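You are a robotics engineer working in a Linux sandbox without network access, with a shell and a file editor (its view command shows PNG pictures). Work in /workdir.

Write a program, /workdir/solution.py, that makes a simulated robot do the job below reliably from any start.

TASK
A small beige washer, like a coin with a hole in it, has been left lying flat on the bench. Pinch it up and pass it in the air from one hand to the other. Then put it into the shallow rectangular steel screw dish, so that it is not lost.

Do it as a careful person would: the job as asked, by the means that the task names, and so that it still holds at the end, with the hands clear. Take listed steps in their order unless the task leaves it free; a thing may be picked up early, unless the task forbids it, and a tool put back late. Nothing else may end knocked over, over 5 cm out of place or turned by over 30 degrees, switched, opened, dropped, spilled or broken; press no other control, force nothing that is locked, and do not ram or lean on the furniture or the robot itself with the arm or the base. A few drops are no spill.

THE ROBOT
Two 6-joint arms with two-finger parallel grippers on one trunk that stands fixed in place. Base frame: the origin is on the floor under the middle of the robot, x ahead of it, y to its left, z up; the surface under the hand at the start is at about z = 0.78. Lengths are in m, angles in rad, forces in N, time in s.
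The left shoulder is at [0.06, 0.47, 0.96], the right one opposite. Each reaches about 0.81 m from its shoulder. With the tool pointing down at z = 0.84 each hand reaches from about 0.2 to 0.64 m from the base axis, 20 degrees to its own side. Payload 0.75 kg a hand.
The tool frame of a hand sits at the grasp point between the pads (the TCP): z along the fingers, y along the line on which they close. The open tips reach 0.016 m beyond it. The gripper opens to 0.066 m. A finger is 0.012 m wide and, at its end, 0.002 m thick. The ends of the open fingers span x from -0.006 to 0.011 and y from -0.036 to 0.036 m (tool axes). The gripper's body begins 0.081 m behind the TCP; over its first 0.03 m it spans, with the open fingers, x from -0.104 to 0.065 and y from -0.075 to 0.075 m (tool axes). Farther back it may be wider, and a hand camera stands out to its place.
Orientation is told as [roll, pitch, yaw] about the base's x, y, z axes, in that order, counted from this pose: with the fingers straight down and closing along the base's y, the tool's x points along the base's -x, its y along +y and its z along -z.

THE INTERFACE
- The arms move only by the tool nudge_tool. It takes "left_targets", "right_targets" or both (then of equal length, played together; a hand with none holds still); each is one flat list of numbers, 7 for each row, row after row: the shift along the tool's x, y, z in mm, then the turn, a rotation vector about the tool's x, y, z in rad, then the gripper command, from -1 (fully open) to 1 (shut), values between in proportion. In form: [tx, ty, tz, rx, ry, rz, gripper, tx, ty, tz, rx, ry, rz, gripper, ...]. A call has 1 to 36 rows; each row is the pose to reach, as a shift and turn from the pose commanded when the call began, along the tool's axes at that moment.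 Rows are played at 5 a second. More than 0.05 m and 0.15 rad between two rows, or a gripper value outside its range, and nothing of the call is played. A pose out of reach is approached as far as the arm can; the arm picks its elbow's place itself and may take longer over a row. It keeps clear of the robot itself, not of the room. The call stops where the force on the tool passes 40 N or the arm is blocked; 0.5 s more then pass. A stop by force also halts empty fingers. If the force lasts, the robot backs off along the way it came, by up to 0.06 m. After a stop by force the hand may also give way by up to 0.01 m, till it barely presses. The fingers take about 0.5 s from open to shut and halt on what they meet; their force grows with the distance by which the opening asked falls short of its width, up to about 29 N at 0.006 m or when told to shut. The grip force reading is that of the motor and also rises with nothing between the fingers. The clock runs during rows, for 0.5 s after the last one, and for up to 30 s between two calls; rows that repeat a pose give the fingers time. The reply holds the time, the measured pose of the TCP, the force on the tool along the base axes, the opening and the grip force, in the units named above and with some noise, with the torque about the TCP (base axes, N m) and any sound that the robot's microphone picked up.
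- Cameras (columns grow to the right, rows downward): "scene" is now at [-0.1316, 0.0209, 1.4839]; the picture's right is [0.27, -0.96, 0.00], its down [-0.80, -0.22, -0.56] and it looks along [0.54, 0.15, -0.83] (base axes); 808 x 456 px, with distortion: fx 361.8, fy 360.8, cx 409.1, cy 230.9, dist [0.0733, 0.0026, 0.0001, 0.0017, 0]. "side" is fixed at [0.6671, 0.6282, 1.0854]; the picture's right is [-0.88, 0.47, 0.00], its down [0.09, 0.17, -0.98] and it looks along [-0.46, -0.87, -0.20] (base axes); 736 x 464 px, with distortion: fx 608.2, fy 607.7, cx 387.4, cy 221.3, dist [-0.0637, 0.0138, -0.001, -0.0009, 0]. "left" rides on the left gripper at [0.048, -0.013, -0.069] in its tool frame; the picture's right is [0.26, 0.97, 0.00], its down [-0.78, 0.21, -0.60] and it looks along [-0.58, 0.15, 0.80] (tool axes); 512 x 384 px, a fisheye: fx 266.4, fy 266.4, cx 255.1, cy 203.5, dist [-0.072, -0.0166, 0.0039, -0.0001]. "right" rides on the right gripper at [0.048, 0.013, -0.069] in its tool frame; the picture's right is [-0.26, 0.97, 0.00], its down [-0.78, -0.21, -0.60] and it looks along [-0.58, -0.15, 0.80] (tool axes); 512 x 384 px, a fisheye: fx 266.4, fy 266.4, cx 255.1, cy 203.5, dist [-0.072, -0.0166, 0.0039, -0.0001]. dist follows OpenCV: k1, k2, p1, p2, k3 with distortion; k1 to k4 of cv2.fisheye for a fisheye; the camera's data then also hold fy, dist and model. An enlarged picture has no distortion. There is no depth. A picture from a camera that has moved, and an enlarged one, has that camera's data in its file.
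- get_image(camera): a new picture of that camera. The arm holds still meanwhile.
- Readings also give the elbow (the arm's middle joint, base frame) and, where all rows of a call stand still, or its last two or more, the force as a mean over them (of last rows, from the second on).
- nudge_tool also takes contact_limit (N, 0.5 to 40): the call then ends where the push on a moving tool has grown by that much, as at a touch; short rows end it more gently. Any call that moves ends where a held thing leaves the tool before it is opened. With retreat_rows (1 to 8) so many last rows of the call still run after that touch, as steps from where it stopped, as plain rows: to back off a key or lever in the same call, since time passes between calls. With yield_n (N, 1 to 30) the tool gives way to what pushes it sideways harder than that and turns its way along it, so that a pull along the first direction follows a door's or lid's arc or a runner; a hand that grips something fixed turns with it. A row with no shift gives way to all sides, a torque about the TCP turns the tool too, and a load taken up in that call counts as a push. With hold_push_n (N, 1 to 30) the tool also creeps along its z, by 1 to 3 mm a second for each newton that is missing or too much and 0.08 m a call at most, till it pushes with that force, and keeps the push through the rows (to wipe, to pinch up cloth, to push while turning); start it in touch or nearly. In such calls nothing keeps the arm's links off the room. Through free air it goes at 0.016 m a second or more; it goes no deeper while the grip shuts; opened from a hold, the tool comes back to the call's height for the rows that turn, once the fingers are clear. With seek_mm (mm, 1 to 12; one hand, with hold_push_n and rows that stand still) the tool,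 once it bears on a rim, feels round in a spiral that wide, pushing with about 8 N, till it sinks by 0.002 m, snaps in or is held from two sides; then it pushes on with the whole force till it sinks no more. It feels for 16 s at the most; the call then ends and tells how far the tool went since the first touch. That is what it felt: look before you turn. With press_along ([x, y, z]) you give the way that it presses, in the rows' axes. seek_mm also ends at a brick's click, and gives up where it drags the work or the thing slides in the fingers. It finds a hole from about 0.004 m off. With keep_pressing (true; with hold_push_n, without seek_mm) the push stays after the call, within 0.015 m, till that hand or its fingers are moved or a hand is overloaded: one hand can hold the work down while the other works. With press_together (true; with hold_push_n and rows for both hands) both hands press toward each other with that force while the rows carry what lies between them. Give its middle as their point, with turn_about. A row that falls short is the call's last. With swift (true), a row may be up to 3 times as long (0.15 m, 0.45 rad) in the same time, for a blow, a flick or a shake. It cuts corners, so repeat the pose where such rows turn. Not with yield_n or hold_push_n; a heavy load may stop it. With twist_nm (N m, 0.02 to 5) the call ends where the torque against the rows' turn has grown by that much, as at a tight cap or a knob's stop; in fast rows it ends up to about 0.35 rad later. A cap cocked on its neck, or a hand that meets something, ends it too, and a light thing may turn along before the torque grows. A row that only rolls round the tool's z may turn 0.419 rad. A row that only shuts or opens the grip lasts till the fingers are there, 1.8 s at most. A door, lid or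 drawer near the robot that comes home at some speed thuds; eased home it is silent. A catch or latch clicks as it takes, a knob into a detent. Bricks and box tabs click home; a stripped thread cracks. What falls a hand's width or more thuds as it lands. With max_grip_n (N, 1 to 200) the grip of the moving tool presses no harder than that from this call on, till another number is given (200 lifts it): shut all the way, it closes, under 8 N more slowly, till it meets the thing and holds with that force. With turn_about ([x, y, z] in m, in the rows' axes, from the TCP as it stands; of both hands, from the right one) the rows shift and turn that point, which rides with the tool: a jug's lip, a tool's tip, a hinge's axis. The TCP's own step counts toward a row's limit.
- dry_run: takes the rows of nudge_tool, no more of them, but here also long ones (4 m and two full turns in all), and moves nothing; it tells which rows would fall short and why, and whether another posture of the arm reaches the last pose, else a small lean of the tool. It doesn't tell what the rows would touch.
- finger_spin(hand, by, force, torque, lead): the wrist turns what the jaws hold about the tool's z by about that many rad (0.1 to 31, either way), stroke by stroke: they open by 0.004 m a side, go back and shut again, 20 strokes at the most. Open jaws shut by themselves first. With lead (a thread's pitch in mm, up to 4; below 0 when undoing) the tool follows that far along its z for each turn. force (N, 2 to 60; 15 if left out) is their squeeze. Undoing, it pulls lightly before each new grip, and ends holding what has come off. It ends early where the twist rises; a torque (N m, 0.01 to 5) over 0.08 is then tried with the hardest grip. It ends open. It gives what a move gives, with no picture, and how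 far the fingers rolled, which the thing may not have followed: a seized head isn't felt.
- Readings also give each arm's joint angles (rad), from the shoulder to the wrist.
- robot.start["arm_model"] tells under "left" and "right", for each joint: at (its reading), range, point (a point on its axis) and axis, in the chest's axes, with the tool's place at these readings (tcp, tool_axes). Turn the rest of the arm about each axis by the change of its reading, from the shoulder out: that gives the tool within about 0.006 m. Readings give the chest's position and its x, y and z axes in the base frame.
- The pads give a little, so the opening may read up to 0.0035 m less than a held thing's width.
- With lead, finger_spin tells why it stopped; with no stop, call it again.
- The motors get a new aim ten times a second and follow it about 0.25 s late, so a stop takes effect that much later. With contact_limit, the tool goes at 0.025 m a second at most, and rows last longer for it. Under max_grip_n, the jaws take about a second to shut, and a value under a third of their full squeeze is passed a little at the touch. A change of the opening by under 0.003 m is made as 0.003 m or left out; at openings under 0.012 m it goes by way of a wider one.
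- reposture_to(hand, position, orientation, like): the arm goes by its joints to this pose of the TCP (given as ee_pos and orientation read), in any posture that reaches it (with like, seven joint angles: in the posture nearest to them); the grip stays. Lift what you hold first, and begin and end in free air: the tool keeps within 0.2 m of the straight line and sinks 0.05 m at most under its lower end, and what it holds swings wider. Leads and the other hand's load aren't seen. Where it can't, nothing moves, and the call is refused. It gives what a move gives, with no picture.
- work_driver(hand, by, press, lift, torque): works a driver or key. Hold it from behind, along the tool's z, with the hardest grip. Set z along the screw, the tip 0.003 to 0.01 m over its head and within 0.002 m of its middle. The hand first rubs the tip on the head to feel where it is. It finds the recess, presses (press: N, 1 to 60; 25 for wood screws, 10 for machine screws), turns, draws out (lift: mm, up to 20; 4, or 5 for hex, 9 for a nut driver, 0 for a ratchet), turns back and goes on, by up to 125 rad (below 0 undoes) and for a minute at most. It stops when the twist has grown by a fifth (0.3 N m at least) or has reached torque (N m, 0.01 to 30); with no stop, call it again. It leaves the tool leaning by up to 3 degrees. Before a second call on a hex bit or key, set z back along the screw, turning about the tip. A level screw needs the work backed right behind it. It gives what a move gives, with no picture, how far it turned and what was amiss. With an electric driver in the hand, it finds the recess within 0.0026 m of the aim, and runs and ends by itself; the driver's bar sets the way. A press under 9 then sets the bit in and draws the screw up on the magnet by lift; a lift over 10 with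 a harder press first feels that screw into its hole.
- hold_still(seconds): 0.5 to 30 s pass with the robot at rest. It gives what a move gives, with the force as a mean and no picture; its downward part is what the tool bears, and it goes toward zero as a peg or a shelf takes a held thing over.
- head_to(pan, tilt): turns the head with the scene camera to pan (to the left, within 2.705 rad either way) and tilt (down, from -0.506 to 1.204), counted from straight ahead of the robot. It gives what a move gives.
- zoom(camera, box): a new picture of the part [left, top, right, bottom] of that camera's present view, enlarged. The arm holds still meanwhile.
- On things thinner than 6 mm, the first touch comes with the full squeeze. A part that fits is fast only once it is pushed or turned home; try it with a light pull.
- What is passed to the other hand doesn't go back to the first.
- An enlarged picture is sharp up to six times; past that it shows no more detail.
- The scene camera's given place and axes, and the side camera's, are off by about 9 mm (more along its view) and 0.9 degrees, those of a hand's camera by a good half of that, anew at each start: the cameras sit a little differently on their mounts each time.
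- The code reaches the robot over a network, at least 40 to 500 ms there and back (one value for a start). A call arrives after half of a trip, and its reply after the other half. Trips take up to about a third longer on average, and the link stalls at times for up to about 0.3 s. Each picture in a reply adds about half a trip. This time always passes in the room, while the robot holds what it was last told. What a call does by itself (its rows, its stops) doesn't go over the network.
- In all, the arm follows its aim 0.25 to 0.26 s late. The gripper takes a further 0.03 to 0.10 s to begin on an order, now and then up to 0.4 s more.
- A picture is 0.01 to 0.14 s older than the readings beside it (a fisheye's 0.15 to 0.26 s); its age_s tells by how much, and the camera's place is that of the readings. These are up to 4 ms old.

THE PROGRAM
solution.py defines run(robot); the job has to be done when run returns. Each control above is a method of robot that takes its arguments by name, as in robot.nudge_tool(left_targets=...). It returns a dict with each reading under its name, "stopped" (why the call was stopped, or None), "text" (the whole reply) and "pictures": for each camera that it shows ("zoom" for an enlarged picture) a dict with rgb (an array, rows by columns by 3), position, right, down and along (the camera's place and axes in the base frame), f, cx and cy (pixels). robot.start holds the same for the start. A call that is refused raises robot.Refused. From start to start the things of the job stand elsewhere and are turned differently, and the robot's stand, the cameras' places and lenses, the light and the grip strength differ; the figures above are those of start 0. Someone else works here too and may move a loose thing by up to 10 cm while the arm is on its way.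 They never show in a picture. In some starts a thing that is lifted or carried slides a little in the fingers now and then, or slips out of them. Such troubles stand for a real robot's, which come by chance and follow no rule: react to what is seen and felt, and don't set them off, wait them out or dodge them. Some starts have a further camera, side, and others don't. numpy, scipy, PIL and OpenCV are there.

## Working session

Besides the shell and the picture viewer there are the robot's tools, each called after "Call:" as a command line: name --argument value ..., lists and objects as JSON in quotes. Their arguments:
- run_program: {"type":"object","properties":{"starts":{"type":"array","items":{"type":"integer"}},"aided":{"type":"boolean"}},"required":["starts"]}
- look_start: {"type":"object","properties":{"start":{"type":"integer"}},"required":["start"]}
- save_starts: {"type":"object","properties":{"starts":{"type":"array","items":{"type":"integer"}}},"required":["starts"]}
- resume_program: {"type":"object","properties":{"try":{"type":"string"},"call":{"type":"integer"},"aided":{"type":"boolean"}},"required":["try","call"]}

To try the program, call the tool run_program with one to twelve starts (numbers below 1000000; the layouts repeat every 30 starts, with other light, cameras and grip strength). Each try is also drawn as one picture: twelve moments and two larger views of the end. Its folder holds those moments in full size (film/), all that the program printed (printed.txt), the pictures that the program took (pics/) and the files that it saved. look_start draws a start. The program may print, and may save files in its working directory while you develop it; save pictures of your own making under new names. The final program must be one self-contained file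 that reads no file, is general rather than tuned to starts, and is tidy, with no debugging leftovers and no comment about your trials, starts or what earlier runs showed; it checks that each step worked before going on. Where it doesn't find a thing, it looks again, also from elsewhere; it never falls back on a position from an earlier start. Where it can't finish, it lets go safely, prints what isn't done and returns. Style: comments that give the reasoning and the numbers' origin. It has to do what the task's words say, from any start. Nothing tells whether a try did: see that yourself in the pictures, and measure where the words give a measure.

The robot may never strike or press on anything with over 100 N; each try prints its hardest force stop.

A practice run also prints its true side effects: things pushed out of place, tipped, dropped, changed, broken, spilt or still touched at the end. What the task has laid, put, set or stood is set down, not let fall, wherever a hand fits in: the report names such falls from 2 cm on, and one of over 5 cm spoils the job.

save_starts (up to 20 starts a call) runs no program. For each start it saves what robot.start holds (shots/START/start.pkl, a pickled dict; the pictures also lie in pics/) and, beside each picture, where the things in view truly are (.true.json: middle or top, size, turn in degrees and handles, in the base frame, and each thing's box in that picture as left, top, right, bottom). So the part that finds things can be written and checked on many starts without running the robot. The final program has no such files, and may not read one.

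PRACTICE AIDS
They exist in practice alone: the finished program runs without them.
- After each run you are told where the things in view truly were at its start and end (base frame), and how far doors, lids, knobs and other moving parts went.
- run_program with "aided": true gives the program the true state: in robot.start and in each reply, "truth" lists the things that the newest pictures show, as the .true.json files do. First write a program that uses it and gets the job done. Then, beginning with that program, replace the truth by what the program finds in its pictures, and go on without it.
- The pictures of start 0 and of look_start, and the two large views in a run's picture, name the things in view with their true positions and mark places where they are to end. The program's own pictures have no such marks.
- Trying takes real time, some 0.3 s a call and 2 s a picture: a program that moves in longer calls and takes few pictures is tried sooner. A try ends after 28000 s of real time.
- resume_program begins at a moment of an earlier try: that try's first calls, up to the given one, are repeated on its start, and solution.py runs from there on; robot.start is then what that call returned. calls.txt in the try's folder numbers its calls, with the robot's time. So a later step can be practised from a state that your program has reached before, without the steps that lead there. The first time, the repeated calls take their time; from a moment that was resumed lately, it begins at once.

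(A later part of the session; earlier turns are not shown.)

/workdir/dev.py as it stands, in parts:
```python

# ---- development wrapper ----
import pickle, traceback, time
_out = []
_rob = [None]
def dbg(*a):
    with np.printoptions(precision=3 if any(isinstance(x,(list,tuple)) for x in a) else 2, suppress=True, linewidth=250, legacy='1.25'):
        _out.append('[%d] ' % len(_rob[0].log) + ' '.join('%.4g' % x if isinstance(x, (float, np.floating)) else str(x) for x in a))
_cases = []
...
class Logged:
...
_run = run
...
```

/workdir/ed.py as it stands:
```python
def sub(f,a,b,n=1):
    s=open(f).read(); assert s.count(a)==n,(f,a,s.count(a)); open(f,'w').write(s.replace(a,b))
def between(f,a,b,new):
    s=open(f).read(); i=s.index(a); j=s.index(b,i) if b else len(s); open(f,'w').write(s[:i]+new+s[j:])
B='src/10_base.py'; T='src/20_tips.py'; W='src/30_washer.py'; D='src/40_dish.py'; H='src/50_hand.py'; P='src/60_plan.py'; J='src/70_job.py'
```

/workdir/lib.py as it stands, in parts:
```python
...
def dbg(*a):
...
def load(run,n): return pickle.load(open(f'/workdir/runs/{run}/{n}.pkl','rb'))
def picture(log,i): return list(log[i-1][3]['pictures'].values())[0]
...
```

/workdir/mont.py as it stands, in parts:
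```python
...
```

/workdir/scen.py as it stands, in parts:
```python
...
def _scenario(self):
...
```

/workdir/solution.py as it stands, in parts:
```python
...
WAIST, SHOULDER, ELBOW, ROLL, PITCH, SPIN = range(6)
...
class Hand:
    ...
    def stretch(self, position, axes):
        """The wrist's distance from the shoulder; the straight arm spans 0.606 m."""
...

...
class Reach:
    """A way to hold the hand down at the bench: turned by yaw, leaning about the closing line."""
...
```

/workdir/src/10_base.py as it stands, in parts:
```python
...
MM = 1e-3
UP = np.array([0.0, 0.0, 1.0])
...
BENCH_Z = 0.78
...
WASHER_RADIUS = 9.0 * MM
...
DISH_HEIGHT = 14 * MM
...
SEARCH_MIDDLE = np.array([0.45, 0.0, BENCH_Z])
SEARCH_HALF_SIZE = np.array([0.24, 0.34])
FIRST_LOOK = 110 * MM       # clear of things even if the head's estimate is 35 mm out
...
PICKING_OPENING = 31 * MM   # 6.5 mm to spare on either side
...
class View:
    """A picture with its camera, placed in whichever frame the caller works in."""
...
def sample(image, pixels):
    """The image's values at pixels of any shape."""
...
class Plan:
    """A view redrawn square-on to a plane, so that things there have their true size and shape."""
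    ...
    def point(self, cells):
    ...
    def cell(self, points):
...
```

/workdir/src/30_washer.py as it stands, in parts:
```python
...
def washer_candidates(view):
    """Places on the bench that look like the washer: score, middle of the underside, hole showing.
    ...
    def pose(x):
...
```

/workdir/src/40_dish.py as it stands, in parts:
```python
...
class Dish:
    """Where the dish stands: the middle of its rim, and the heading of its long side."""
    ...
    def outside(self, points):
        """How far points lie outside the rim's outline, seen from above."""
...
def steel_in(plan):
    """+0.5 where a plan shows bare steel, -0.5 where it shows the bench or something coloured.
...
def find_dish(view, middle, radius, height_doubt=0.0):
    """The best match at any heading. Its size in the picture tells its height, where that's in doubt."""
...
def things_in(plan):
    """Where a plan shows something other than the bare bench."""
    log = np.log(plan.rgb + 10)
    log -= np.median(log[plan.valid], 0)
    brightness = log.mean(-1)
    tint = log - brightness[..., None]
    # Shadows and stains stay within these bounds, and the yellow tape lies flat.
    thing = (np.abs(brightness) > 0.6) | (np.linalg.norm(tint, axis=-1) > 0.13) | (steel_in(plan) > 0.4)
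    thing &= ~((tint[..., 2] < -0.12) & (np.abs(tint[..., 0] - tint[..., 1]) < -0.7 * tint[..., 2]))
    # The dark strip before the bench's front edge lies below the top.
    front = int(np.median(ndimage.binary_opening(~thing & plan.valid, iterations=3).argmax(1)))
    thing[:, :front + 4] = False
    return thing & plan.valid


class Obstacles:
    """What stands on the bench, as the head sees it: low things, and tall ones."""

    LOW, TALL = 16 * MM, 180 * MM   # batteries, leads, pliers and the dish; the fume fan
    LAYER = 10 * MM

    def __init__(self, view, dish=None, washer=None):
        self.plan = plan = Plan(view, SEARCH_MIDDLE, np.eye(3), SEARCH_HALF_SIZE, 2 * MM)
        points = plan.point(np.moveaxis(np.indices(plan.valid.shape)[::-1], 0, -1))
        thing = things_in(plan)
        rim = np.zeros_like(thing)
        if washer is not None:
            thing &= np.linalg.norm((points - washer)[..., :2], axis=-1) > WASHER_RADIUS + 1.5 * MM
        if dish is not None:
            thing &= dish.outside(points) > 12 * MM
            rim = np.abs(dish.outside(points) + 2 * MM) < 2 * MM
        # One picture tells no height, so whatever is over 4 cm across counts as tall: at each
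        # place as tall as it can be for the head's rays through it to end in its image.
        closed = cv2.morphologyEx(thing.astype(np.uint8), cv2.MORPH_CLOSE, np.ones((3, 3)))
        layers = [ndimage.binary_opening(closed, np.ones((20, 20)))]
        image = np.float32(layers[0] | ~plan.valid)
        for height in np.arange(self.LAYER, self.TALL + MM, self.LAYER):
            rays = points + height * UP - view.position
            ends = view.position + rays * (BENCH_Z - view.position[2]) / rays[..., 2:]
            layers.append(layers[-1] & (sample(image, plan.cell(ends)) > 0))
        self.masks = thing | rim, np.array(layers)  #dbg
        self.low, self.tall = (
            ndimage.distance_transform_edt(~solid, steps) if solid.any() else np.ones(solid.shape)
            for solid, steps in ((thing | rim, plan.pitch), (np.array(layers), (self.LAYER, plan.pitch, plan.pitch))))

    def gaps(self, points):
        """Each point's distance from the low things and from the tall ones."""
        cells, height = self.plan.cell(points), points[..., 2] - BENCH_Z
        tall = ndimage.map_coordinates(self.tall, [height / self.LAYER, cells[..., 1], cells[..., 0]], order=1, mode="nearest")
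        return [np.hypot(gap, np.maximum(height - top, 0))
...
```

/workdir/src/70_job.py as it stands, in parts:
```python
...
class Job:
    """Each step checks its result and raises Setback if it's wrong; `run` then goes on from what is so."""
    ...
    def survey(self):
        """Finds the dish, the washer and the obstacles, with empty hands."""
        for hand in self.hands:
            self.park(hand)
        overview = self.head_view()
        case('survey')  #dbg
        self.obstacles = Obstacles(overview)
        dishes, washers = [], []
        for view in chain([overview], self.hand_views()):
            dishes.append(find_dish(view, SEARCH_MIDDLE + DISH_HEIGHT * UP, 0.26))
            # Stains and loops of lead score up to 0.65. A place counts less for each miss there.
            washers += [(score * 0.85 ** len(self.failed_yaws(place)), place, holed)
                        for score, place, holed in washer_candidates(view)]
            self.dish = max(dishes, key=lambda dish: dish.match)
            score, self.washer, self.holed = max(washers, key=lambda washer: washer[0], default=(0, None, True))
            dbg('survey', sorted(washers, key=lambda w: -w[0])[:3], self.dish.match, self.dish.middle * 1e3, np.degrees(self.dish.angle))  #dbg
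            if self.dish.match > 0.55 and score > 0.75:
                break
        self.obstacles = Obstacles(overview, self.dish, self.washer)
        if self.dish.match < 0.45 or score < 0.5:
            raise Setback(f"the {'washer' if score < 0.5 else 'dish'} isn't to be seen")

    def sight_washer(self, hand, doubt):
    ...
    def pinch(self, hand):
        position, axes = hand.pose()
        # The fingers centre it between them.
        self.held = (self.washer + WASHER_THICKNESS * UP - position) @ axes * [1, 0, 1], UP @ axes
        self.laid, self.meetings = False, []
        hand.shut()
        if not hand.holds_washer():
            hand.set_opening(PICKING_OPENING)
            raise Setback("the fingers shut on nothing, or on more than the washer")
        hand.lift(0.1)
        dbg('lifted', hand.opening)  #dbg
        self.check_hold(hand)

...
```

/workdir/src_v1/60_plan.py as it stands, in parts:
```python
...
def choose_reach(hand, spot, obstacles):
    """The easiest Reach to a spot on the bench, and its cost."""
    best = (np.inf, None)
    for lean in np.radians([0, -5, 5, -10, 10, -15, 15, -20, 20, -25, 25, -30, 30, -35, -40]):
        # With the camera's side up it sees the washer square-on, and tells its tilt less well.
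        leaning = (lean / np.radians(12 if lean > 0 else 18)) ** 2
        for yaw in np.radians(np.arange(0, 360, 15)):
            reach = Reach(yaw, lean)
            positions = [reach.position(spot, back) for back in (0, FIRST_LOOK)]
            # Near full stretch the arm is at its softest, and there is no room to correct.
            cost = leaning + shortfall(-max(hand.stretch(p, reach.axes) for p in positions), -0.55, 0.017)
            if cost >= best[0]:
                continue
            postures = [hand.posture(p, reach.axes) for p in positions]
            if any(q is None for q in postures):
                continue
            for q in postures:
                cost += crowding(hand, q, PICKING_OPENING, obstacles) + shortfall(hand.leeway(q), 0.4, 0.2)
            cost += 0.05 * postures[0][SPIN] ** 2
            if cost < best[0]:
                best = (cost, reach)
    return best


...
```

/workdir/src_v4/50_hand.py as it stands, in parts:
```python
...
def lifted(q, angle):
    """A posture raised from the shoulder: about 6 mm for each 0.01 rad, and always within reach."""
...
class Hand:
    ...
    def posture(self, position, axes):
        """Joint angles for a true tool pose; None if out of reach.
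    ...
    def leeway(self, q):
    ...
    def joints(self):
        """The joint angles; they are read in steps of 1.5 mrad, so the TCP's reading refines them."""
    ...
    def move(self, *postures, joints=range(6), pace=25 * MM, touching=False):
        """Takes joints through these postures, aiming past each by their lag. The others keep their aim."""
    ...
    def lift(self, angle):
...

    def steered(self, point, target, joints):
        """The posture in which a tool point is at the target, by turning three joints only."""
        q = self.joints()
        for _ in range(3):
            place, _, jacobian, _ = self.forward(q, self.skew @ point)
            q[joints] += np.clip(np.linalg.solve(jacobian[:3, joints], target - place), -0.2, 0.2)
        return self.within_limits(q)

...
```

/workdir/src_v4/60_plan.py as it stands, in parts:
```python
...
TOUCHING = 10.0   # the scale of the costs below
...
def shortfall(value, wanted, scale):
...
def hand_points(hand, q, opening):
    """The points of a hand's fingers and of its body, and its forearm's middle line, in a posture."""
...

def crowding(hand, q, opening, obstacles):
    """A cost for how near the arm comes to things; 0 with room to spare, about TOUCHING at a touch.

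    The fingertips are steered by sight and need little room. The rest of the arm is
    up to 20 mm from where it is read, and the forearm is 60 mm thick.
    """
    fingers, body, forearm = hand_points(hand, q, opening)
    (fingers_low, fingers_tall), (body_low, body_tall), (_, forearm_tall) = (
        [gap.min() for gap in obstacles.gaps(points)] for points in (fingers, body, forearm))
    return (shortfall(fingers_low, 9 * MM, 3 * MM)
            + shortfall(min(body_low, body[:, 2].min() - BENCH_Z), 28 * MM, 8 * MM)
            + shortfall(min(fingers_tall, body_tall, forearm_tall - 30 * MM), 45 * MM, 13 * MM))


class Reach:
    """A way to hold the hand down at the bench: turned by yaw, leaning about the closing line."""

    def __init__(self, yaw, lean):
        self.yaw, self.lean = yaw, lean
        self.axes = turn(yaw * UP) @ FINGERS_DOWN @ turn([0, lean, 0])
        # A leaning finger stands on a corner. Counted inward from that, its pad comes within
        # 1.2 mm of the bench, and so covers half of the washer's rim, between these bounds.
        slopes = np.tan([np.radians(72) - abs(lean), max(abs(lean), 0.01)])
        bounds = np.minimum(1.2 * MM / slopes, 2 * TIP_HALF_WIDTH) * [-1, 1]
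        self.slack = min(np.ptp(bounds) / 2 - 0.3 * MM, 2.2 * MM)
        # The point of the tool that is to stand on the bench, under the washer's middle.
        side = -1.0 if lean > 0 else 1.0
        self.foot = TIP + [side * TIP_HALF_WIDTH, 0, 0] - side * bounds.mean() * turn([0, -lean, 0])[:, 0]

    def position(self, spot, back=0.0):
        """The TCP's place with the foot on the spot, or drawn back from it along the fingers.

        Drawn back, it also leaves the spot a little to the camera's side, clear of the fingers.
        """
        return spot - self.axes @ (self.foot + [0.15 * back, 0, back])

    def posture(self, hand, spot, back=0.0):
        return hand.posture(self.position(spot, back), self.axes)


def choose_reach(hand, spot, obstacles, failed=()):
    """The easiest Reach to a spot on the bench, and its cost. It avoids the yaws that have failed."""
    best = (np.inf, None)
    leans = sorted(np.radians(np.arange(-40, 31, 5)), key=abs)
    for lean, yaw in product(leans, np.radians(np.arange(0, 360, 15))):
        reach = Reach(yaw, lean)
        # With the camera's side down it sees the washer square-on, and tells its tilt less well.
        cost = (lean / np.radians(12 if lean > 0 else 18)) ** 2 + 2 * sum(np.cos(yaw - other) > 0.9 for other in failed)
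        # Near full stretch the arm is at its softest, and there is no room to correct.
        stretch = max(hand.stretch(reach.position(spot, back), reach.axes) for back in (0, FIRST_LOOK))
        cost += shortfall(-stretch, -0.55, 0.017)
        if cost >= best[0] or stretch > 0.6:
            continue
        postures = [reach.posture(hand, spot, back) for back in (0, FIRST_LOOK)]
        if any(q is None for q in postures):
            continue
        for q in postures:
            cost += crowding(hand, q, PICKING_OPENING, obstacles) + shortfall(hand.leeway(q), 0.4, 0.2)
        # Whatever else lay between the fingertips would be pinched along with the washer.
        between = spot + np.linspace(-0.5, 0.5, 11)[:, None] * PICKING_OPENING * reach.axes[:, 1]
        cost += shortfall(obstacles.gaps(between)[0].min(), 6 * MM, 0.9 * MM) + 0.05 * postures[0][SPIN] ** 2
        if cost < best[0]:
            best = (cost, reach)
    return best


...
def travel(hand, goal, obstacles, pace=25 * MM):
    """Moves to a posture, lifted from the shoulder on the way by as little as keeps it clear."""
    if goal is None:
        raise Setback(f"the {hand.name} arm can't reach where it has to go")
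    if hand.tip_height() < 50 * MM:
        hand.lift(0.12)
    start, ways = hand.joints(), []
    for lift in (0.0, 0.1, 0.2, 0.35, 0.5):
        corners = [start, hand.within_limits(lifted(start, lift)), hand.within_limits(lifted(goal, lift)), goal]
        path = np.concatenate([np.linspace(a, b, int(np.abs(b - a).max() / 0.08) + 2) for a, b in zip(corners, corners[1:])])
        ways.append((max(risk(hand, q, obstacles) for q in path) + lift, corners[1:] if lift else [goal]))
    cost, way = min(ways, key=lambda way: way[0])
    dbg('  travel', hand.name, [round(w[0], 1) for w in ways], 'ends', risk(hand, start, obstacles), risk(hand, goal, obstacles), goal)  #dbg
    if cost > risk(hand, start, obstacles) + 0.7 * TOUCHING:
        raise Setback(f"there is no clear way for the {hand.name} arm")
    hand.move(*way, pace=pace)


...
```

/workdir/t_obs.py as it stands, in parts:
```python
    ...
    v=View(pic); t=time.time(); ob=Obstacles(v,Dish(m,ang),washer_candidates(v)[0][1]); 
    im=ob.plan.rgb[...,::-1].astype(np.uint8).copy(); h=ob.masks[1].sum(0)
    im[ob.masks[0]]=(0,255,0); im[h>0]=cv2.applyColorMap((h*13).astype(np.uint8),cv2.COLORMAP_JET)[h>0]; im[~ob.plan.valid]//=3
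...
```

View /workdir/v/a.png

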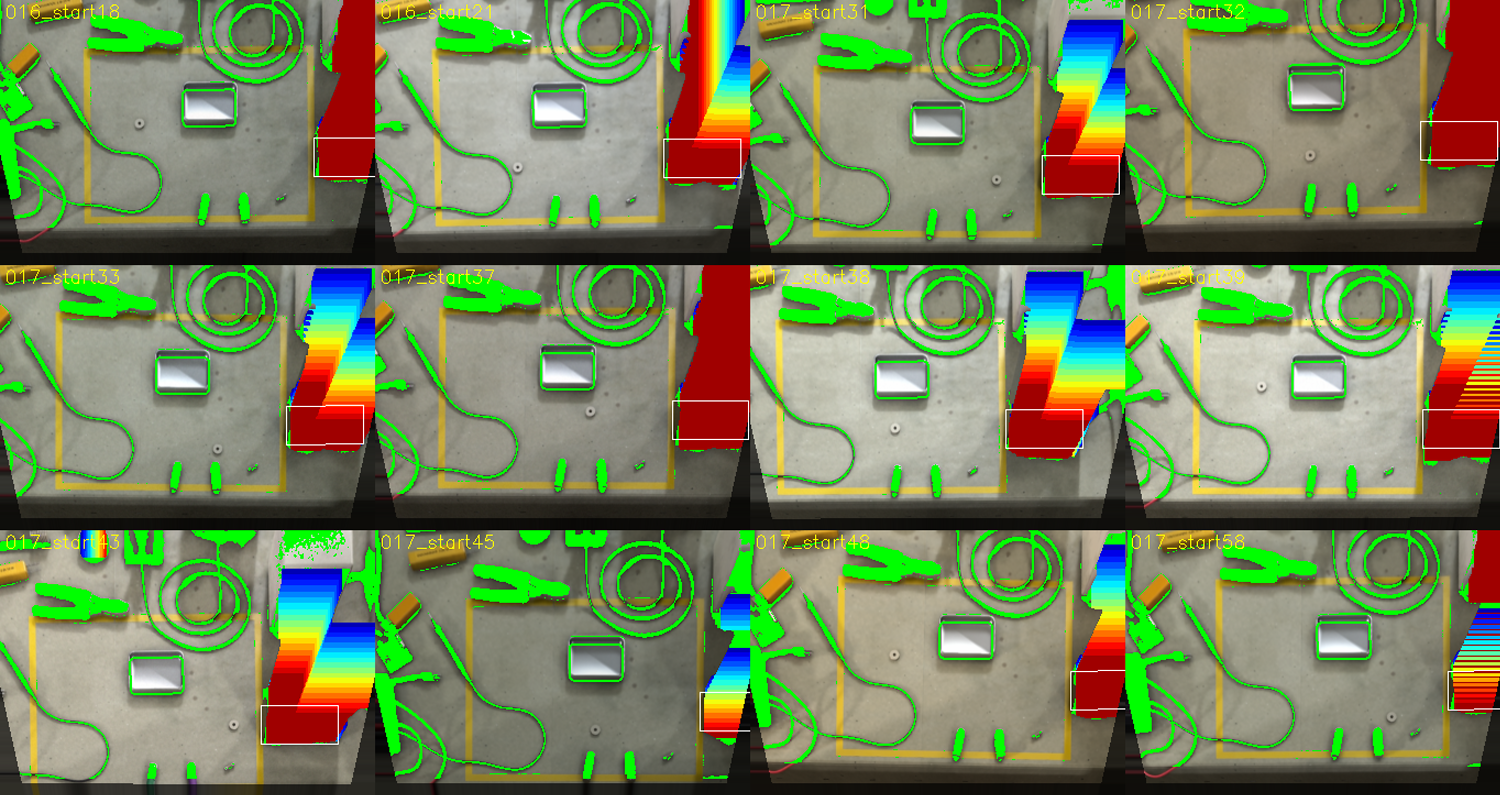

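```bash
cd /workdir; python3 - <<'E'
from ed import *
between(D,'class Obstacles:',None,'''class Obstacles:
    """What stands on the bench, as the head sees it: low things, and tall ones."""

    LOW, TALL = 16 * MM, 180 * MM   # batteries, leads, pliers and the dish; the fume fan

    def __init__(self, view, dish, washer=None):
        self.plan = plan = Plan(view, SEARCH_MIDDLE, np.eye(3), SEARCH_HALF_SIZE, 2 * MM)
        points = plan.point(np.moveaxis(np.indices(plan.valid.shape)[::-1], 0, -1))
        thing = things_in(plan) & (dish.outside(points) > 12 * MM)
        if washer is not None:
            thing &= np.linalg.norm((points - washer)[..., :2], axis=-1) > WASHER_RADIUS + 1.5 * MM
        # One picture tells no height, so whatever is over 4 cm across counts as tall, and
        # so does the part of the bench that it hides.
        tall = cv2.morphologyEx(thing.astype(np.uint8), cv2.MORPH_CLOSE, np.ones((3, 3)))
        tall = ndimage.binary_opening(tall, np.ones((20, 20)))
        tall = ndimage.binary_dilation(tall, iterations=5, mask=thing)
        low = thing & ~tall | (np.abs(dish.outside(points) + 2 * MM) < 2 * MM)   # with the dish's rim
        self.masks = low, tall  #dbg
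        self.distances = [ndimage.distance_transform_edt(~mask) * plan.pitch if mask.any() else np.ones(mask.shape)
                          for mask in (low, tall)]

    def gaps(self, points):
        """Each point's distance from the low things and from the tall ones."""
        cells, height = self.plan.cell(points), points[..., 2] - BENCH_Z
        return [np.hypot(sample(distance, cells), np.maximum(height - top, 0))
                for distance, top in zip(self.distances, (self.LOW, self.TALL))]
''')
sub(P,'''            + shortfall(min(fingers_tall, body_tall, forearm_tall - 30 * MM), 45 * MM, 13 * MM))''',
'''            + shortfall(fingers_tall, 40 * MM, 13 * MM)
            + shortfall(min(body_tall, forearm_tall - 30 * MM), 45 * MM, 10 * MM))''')
sub(P,'''        for q in postures:
            cost += crowding(hand, q, PICKING_OPENING, obstacles) + shortfall(hand.leeway(q), 0.4, 0.2)
''','''        # The first look is reached unseen, so there the room counts threefold.
        for q, weight in zip(postures, (1, 3)):
            cost += weight * crowding(hand, q, PICKING_OPENING, obstacles) + shortfall(hand.leeway(q), 0.4, 0.2)
''')
sub(J,'''        self.obstacles = Obstacles(overview)
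        dishes, washers = [], []
''','''        dishes, washers = [], []
''')
sub(J,'''            if self.dish.match > 0.55 and score > 0.75:
                break
        self.obstacles = Obstacles(overview, self.dish, self.washer)
''','''            self.obstacles = Obstacles(overview, self.dish, self.washer)
            if self.dish.match > 0.55 and score > 0.75:
                break
''')
s=open('t_obs.py').read()
s=s.replace("h=ob.masks[1].sum(0)","h=ob.masks[1]*19")
open('t_obs.py','w').write(s)
E
python3 t_obs.py "run>='012'" ; python3 - <<'E'
import cv2
im=cv2.imread('/workdir/v/a.png'); print(im.shape); cv2.imwrite('/workdir/v/a.png',cv2.resize(im,None,fx=0.72,fy=0.72,interpolation=cv2.INTER_AREA))
E
grep -l "supply\"" shots/*/pics/*.true.json | head -3
```

```text
0.40625476837158203
(2121, 1500, 3)
shots/11/pics/000_left.true.json
shots/11/pics/000_right.true.json
shots/11/pics/000_scene.true.json
```

View /workdir/v/a.png

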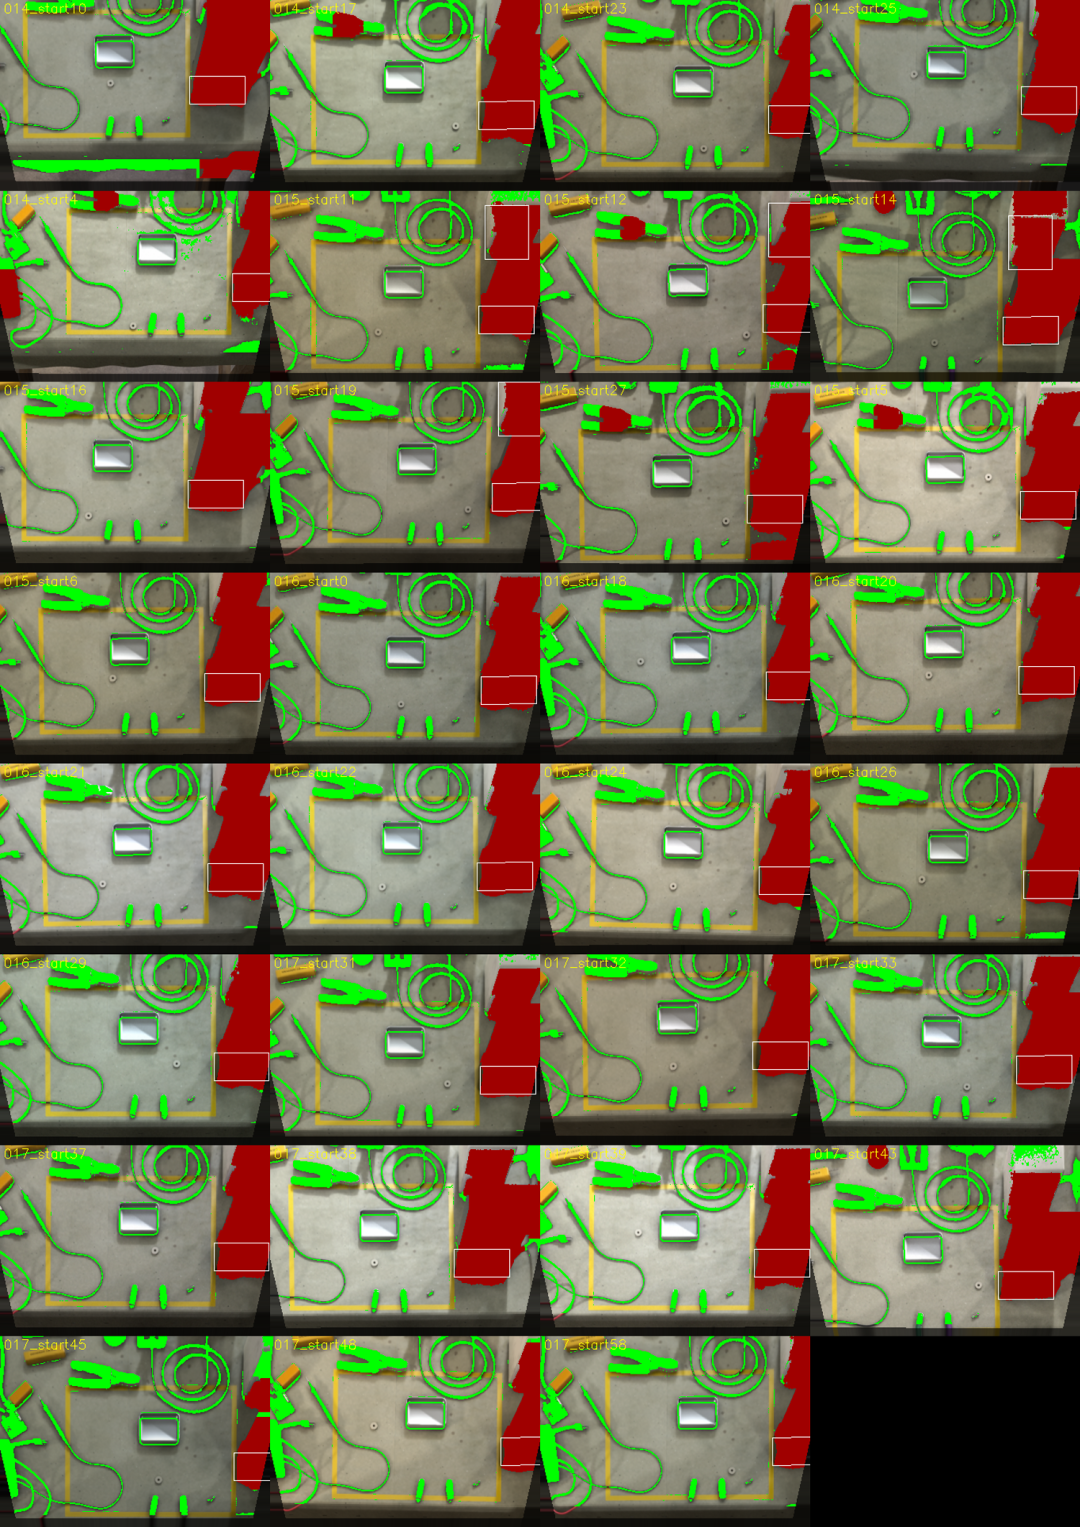

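```bash
cd /workdir; python3 - <<'E'
from ed import *
sub(D," | (steel_in(plan) > 0.4)\n","\n")
between(D,"        # One picture tells no height","        low = thing",'''        # One picture tells no height, so whatever is over 5 cm across counts as tall, and so
        # does the part of the bench that it hides. It may be grey, and go on beyond the picture.
        solid = (thing | (steel_in(plan) > 0.4)) & (dish.outside(points) > 12 * MM)
        tall = cv2.morphologyEx(np.uint8(solid | ~plan.valid), cv2.MORPH_CLOSE, np.ones((5, 5)))
        tall = cv2.morphologyEx(tall, cv2.MORPH_OPEN, np.ones((27, 27))).astype(bool) & solid
        tall = ndimage.binary_dilation(tall, iterations=5, mask=thing)
''')
E
python3 t_obs.py "run>='012'" ; python3 - <<'E'
import cv2
im=cv2.imread('/workdir/v/a.png'); cv2.imwrite('/workdir/v/a.png',cv2.resize(im,None,fx=0.6,fy=0.6,interpolation=cv2.INTER_AREA))
E
grep -h -o '{"name": "bench power supply", [^}]*}' shots/11/pics/000_scene.true.json
```

```text
0.45992326736450195
{"name": "bench power supply", "centre": [0.572, -0.26, 0.835], "size": [0.11, 0.136, 0.11], "yaw": -90.0, "tilt": 0, "foot_top_z": [0.78, 0.89], "box": [378, 171, 426, 232]}
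```

View /workdir/v/a.png

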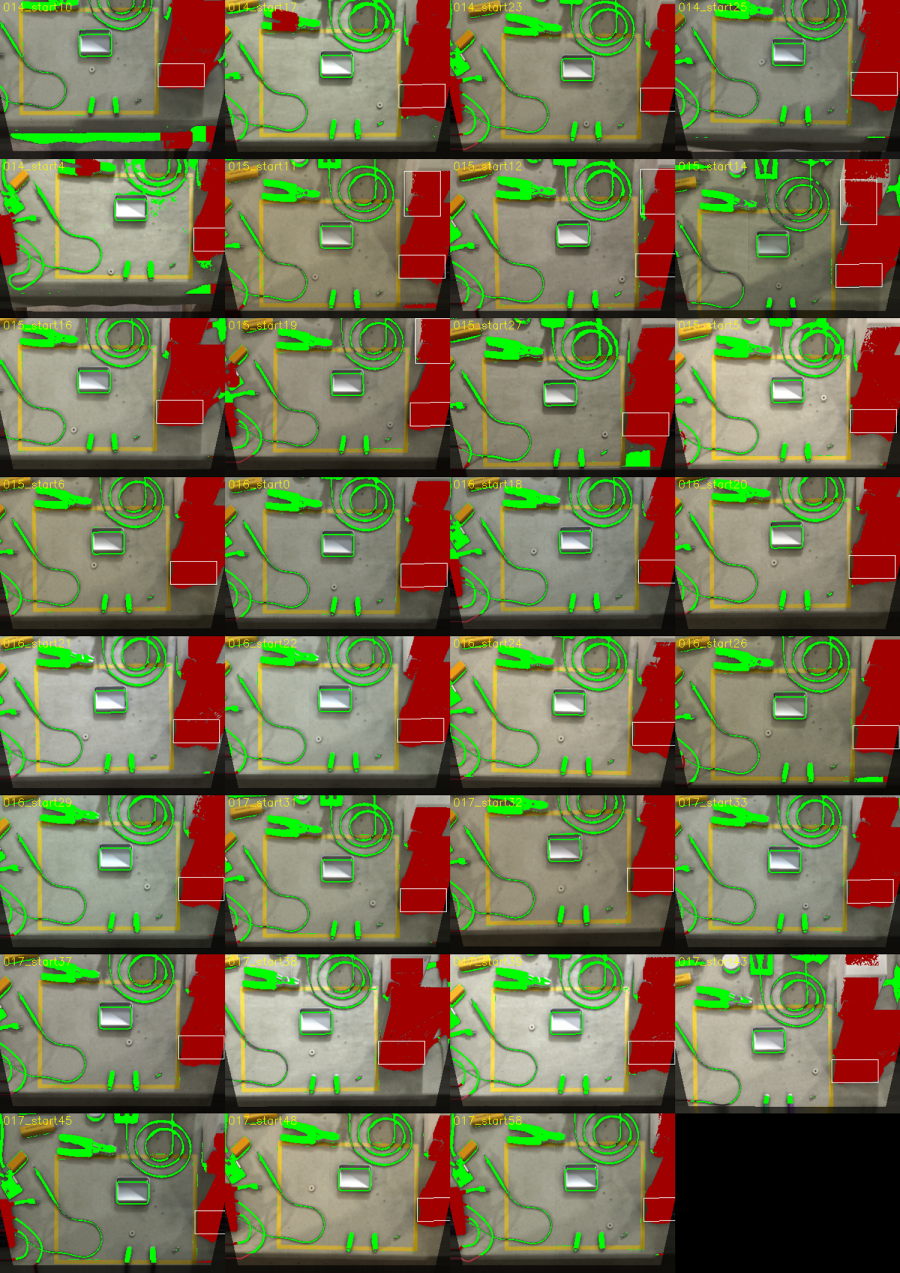

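```bash
cd /workdir; cat > t_near.py <<'E'
from lib import *
import json
D=pickle.load(open('dishes.pkl','rb'))
class R: pass
def boxgap(P,c,size):
    return np.linalg.norm(np.maximum(np.abs(P-c)-np.array(size)/2,0),axis=-1).min()
run=sys.argv[1]
d=[x for x in D if x[0]==run and x[2]=='survey'][0]; v=View(d[3]); dish=Dish(d[6],d[7])
r=R(); r.start=load(run,'start'); J=Job(r)
off=np.r_[d[6][:2]-[0.49,0],0]
fan=np.array([0.40,-0.26,0.8675])+off; psu=np.array([0.622,-0.26,0.835])+off
print('rows x, cols y rel. to unshifted; cost/hand/lean/true gap mm')
for x in np.arange(0.32,0.6,0.04):
    row=[]
    for y in (-0.14,-0.16,-0.175,-0.19,-0.21):
        w=np.array([x,y,BENCH_Z])+off; ob=Obstacles(v,dish,w)
        if boxgap(w[None]+0.01*UP,fan,[0.07,0.14,0.175])<0.009 or boxgap(w[None]+0.01*UP,psu,[0.136,0.11,0.11])<0.009: row.append('%18s'%'-'); continue
        c,h,re=min(((*choose_reach(h,w,ob),h) for h in J.hands),key=lambda z:z[0]) and min([(cr[0],h,cr[1]) for h in J.hands for cr in [choose_reach(h,w,ob)]],key=lambda z:z[0]) if False else min([(cr[0],h,cr[1]) for h in J.hands for cr in [choose_reach(h,w,ob)]],key=lambda z:z[0])
        if re is None: row.append('%18s'%'none'); continue
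        g=[]
        for back in (0,FIRST_LOOK):
            f,b,fa=hand_points(h,re.posture(h,w,back),PICKING_OPENING); P=np.concatenate([f,b])
            g.append(min(boxgap(P,fan,[0.07,0.14,0.175]),boxgap(P,psu,[0.136,0.11,0.11]),boxgap(fa,fan,[0.07,0.14,0.175])-0.03))
        row.append('%5.1f %s%4d %3d/%3d'%(c,h.name[0],np.degrees(re.lean),g[0]*1e3,g[1]*1e3))
    print('%.2f'%x,' | '.join(row),flush=True)
E
(python3 t_near.py 017_start43 > v/n1.txt &  python3 t_near.py 016_start20 > v/n2.txt; wait); cat v/n1.txt v/n2.txt
```

```text
rows x, cols y rel. to unshifted; cost/hand/lean/true gap mm
0.32   0.7 r  10  34/ 57 |   3.2 r  14  29/ 55 |   5.2 r  20  19/ 58 |   8.3 r  25  11/ 61 |  10.6 r  29  20/ 79
0.36   4.3 l  20  23/ 61 |  12.6 l  25  12/ 56 |  23.0 r  20   0/ 32 |                  - |                  -
0.40   7.3 l  29  28/ 95 |  15.6 l  29   8/ 75 |  32.1 r -35   0/ 42 |                  - |                  -
0.44   8.2 l  29  30/ 95 |  17.9 l  29  13/ 75 |  35.6 r -20   0/ 28 |                  - |                  -
0.48   9.2 l  25  39/ 88 |  18.3 l  29  23/ 82 |  31.7 r -20   9/ 31 |  38.3 r -35   0/ 27 |  48.7 r -35   0/ 20
0.52  11.4 l -40  22/ 64 |  16.6 l -40  21/ 72 |  31.8 l -40   7/ 58 |  38.6 r -35   0/ 37 |  49.7 r -40   0/ 26
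0.56  17.1 l -40  45/ 64 |  55.0 r  -5   0/ 27 |  43.4 r -40  12/ 33 |  49.8 r -25   3/ 33 |                  -
rows x, cols y rel. to unshifted; cost/hand/lean/true gap mm
0.32   3.8 r  14  26/ 68 |   7.8 r  14  19/ 55 |  11.6 r  20   9/ 55 |  19.9 r  25  19/ 67 |  24.9 r -20   0/ 58
0.36  10.3 r  25  19/ 81 |  20.0 r  29   8/ 77 |  26.1 r -20   0/ 28 |                  - |                  -
0.40  10.9 r  29  16/ 77 |  22.6 r -14   0/ 31 |  25.9 r -20   0/ 28 |                  - |                  -
0.44  12.6 r -40  12/ 71 |  23.1 r -14   0/ 31 |  27.1 r -20   0/ 28 |                  - |                  -
0.48   9.4 r -35  14/ 55 |  21.5 r -35   0/ 39 |  31.6 r -29   0/ 32 |  35.9 r -35   0/ 27 |  46.6 r -40   0/ 15
0.52  17.8 r -29  20/ 48 |  21.7 r -40   7/ 45 |  31.6 r -35   0/ 29 |  37.4 r -35   0/ 37 |  46.8 r -40   0/ 26
0.56  18.6 r -29  26/ 33 |  63.7 r -10   0/ 23 |  36.5 r -40  12/ 33 |  53.0 r -40   0/ 22 |                  -
```

```bash
cd /workdir; python3 - <<'E'
from ed import *
between(P,'def crowding(','class Reach:','''def crowding(hand, q, opening, obstacles):
    """A cost for how near the arm comes to things; 0 with room to spare, about TOUCHING at a touch.

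    The fingertips are steered by sight and need little room. The rest of the arm is
    up to 20 mm from where it is read, and the forearm is 60 mm thick.
    """
    fingers, body, forearm = hand_points(hand, q, opening)
    (fingers_low, fingers_tall), (body_low, body_tall), (_, forearm_tall) = (
        [gap.min() for gap in obstacles.gaps(points)] for points in (fingers, body, forearm))
    body_tall = min(body_tall, forearm_tall - 30 * MM)
    return (shortfall(fingers_low, 9 * MM, 3 * MM)
            + shortfall(min(body_low, body[:, 2].min() - BENCH_Z), 28 * MM, 8 * MM)
            + shortfall(fingers_tall, 40 * MM, 13 * MM) + shortfall(body_tall, 45 * MM, 13 * MM)
            + shortfall(min(fingers_tall, body_tall), 5 * MM, 0.8 * MM))   # what is tall could topple


''')
sub(P,"# With the camera's side down it sees","# With the camera's side up it sees")
sub(P,"np.arange(-40, 31, 5)","np.arange(-40, 36, 5)")
sub(P,"        hand.lift(0.12)\n","        hand.rise(70 * MM)\n")
sub(H,'''    def steered(self''','''    def rise(self, height):
        """Leaves the bench from the shoulder, then goes straight up, as that alone would swing the hand outward."""
        position, axes = self.pose()
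        goal = self.posture(position + height * UP, axes)
        if goal is None:
            self.lift(height / 0.6)
        else:
            self.move(lifted(self.joints(), 0.025), goal, pace=12 * MM)

    def steered(self''')
sub(J,'''        hand.lift(0.1)
        dbg('lifted''','''        hand.rise(60 * MM)
        dbg('lifted''')
E
(python3 t_near.py 017_start43 > v/n1.txt &  python3 t_near.py 016_start20 > v/n2.txt; wait); cat v/n1.txt v/n2.txt
python3 - <<'E'
from lib import *
class R: pass
run='017_start43'; L=load(run,'log'); r=R(); r.start=load(run,'start'); J=Job(r)
for n in (5,28,53):
    v=View(picture(L,n)); d=find_dish(v,SEARCH_MIDDLE+DISH_HEIGHT*UP,0.26); w=max(washer_candidates(v),key=lambda c:c[0])[1]; ob=Obstacles(v,d,w)
    for h in J.hands:
        c,re=choose_reach(h,w,ob); print(n,w,h.name,c,np.degrees([re.yaw,re.lean]),[[round(g.min()*1e3) for g in ob.gaps(p)] for p in hand_points(h,re.posture(h,w),PICKING_OPENING)])
E
```

```text
rows x, cols y rel. to unshifted; cost/hand/lean/true gap mm
0.32   0.5 r   5  30/ 50 |   2.4 r  10  25/ 45 |   4.7 r  20  19/ 58 |   7.2 r  20  16/ 55 |   9.1 r  25  17/ 67
0.36   4.1 l  20  23/ 61 |  10.6 l  25  12/ 56 |  17.5 r  20   0/ 32 |                  - |                  -
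0.40   6.4 l  25  19/ 81 |  12.4 l  29   7/ 77 |  28.9 l  35   0/ 75 |                  - |                  -
0.44   7.4 l  25  24/ 80 |  13.9 l  29  13/ 75 |  39.4 l  35   5/ 77 |                  - |                  -
0.48   8.6 l  25  39/ 88 |  16.5 l  29  23/ 82 |  29.1 l  29  10/ 68 |  68.7 r -35   0/ 27 |  73.4 r  35   0/ 19
0.52  10.0 l -40  22/ 64 |  13.6 l -40  21/ 72 |  26.3 l -40  28/ 77 |  69.4 r -35   0/ 37 |  79.1 r -40   0/ 26
0.56  15.8 r -35  27/ 34 |  71.3 l -40  29/ 75 |  43.9 r -40  12/ 33 |  75.4 r  35   0/ 22 |                  -
rows x, cols y rel. to unshifted; cost/hand/lean/true gap mm
0.32   3.1 r  10  34/ 57 |   5.8 r  14  19/ 55 |   9.6 r  20   9/ 55 |  15.3 r  25  19/ 67 |  19.6 r  35  30/107
0.36   7.3 r  10   2/ 40 |  15.2 r  29   8/ 77 |  29.6 r  35   1/ 77 |                  - |                  -
0.40   8.5 r  25   9/ 63 |  19.4 r  29   0/ 68 |  43.0 r  35   0/ 68 |                  - |                  -
0.44  10.0 r -35   9/ 63 |  17.6 r  29   0/ 56 |  39.1 r  35   0/ 54 |                  - |                  -
0.48   7.2 r -29   8/ 48 |  15.7 r -35   0/ 39 |  51.4 r  35   2/ 54 |  66.4 r -35   0/ 27 |  74.2 r  35   0/ 19
0.52  12.4 r -35  10/ 33 |  16.9 r -40   7/ 45 |  58.3 r -29   6/ 41 |  43.7 r -40   0/ 44 |  76.9 r -40   0/ 26
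0.56  15.8 r -29  26/ 33 |  74.0 r  25   3/ 40 |  31.2 r -40  12/ 33 |  69.2 r -40   0/ 22 |                  -
5 [ 0.34 -0.08  0.78] left 6.4655370621729915 [90. 25.] [[32, 48], [39, 28], [189, 149]]
5 [ 0.34 -0.08  0.78] right 9.249636620824651 [75. 10.] [[25, 33], [62, 9], [211, 79]]
28 [ 0.4  -0.09  0.78] left 11.635962018492549 [285. -40.] [[32, 32], [23, 18], [156, 141]]
28 [ 0.4  -0.09  0.78] right 15.685346625131682 [315. -35.] [[25, 25], [42, 4], [174, 80]]
53 [ 0.43 -0.14  0.78] left 76.9380812939632 [300. -40.] [[3, 0], [37, 0], [162, 117]]
53 [ 0.43 -0.14  0.78] right 74.26491988792245 [300. -40.] [[3, 0], [45, 0], [162, 57]]
```

```bash
cd /workdir; python3 - <<'E'
from ed import *
sub(P,"np.arange(-40, 36, 5)","np.arange(-40, 31, 5)")
E
cat scen.py build.sh brief.sh
```

```text
# ---- practice scenarios ----
def _lay(self, hand, spot):
    reach = choose_reach(hand, spot, self.obstacles)[1]
    self.travel(hand, reach.posture(hand, self.dish.floor, FIRST_LOOK))
    old = self.dish.floor; self.sight_dish(hand); spot = spot + self.dish.floor - old
    hand.move(reach.posture(hand, spot, 60 * MM), lifted(reach.posture(hand, spot), 0.05))
    self.touch_down(hand); hand.set_opening(24 * MM); hand.lift(0.1)
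    raise Setback('practice: laid')
_put, _pass = Job.put_down, Job.pass_over
def _scenario(self):
    if not hasattr(self, 'scen'):
        self.scen = SCEN[int(round(self.robot.start['left_ee_pos'][0] * 1e4)) % len(SCEN)]; print('scenario', self.scen)
    return self.scen
def _drop(self, hand):
    hand.set_opening(30 * MM); raise Setback('practice: dropped')
def put_down(self, hand):
    s = _scenario(self)
    if s[0] == 'bench': self.scen = ('',); self.put_back(hand); raise Setback('practice: put back')
    if s[0] == 'droptaker': self.scen = ('',); _drop(self, hand)
    _put(self, hand)
def pass_over(self, giver, taker):
    s = _scenario(self)
    if s[0] == 'dishfirst': self.scen = ('',); _lay(self, giver, self.dish.floor + s[1])
    if s[0] == 'dropgiver':
        self.scen = ('',); self.travel(giver, choose_meeting(giver, taker, *self.held, self.obstacles, [])[0]); _drop(self, giver)
    _pass(self, giver, taker)
Job.put_down, Job.pass_over = put_down, pass_over
#!/bin/bash
# build.sh [final]
cd /workdir
if [ "$1" = final ]; then cat src/[0-9]*.py | grep -v '#dbg$' > solution.py; else cat src/[0-9]*.py dev.py > solution.py; fi
python3 -c "import ast;ast.parse(open('solution.py').read())" && wc -l solution.py
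#!/bin/bash
# brief.sh RUNPREFIX : one or two lines per start
for d in runs/$1*; do echo "== $d"; python3 - "$d" <<'P'
import sys,re
out=[];last=None
for l in open(sys.argv[1]+'/dbg.txt'):
    l=re.sub(r'(\.\d)\d+',r'\1',l.replace('array','')) if not re.search('lifted|taken|dish|survey',l) else l
    l=re.sub(r'\s+',' ',l).strip()
    m=re.match(r'\[(\d+)\] (.*)',l)
    if not m: out.append(l[:150]); continue
    n,t=m.groups()
    if t.startswith('landed'): out.append(n+':L'+re.search(r'\[.*\]',t)[0]+t.split('lean')[1])
    elif t.startswith('meeting miss'): out.append(n+':M'+t[13:])
    elif t.startswith('meeting'): pass
    elif t.startswith('held'):
        v=re.findall(r'\[([^\]]*)\]',t)
        if not v: out.append(n+':heldNone')
        elif max(abs(float(x)) for x in v[2].split(','))>1.6: out.append(n+':SLID['+v[2]+']')
    elif t.startswith('dish2'): out.append('d%.2f'%float(t.split()[1]))
    elif t.startswith('dish '): out.append('D%.2f'%float(t.split()[1]))
    elif t.startswith('down at'): out.append('down%.0f'%float(t.split()[-1]))
    elif t.startswith('survey'): out.append(n+':S'+'/'.join('%.2f'%float(x) for x in re.findall(r'\((\d\.\d+),',t)[:2])+' '+'%.2f'%float(re.search(r'\)\] (\S+)',t)[1]))
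    elif re.match('SETBACK|STOP|retake|SHORT',t): out.append(n+':'+t[:70])
print(' '.join(out))
P
done
```

```bash
cd /workdir; cat >> scen.py <<'E'
_choose = choose_reach
_pick = Job.pick_up
def pick_up(self):
    global choose_reach
    s = _scenario(self)
    if s[0] == 'lean':
        self.scen = ('',)
        def forced(hand, spot, obstacles, failed=()):
            if spot is not self.washer: return _choose(hand, spot, obstacles, failed)
            best = (np.inf, None)
            for yaw in np.radians(np.arange(0, 360, 15)):
                reach = Reach(yaw, np.radians(s[1]))
                qs = [reach.posture(hand, spot, b) for b in (0, FIRST_LOOK)]
                if any(q is None for q in qs): continue
                c = sum(crowding(hand, q, PICKING_OPENING, obstacles) + shortfall(hand.leeway(q), 0.4, 0.2) for q in qs) + shortfall(-hand.stretch(reach.position(spot), reach.axes), -0.55, 0.017) + 0.05 * qs[0][SPIN] ** 2
                if c < best[0]: best = (c, reach)
            return best
        choose_reach = forced
    try: _pick(self)
    finally: choose_reach = _choose
Job.pick_up = pick_up
E
./build.sh; cat scen.py >> solution.py; echo "SCEN=[('bench',),('dishfirst',[0.012,0.025,0]),('lean',30)]" >> solution.py
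python3 - <<'E'
import pickle
for s in range(30):
    st=pickle.load(open(f'/workdir/shots/{s}/start.pkl','rb')); print(s,int(round(st['left_ee_pos'][0]*1e4))%3,end='; ')
E
```

```text
1409 solution.py
0 1; 1 1; 2 0; 3 2; 4 2; 5 1; 6 1; 7 2; 8 2; 9 2; 10 2; 11 2; 12 1; 13 0; 14 2; 15 2; 16 2; 17 0; 18 0; 19 0; 20 1; 21 1; 22 2; 23 0; 24 1; 25 1; 26 2; 27 1; 28 1; 29 0; 
```

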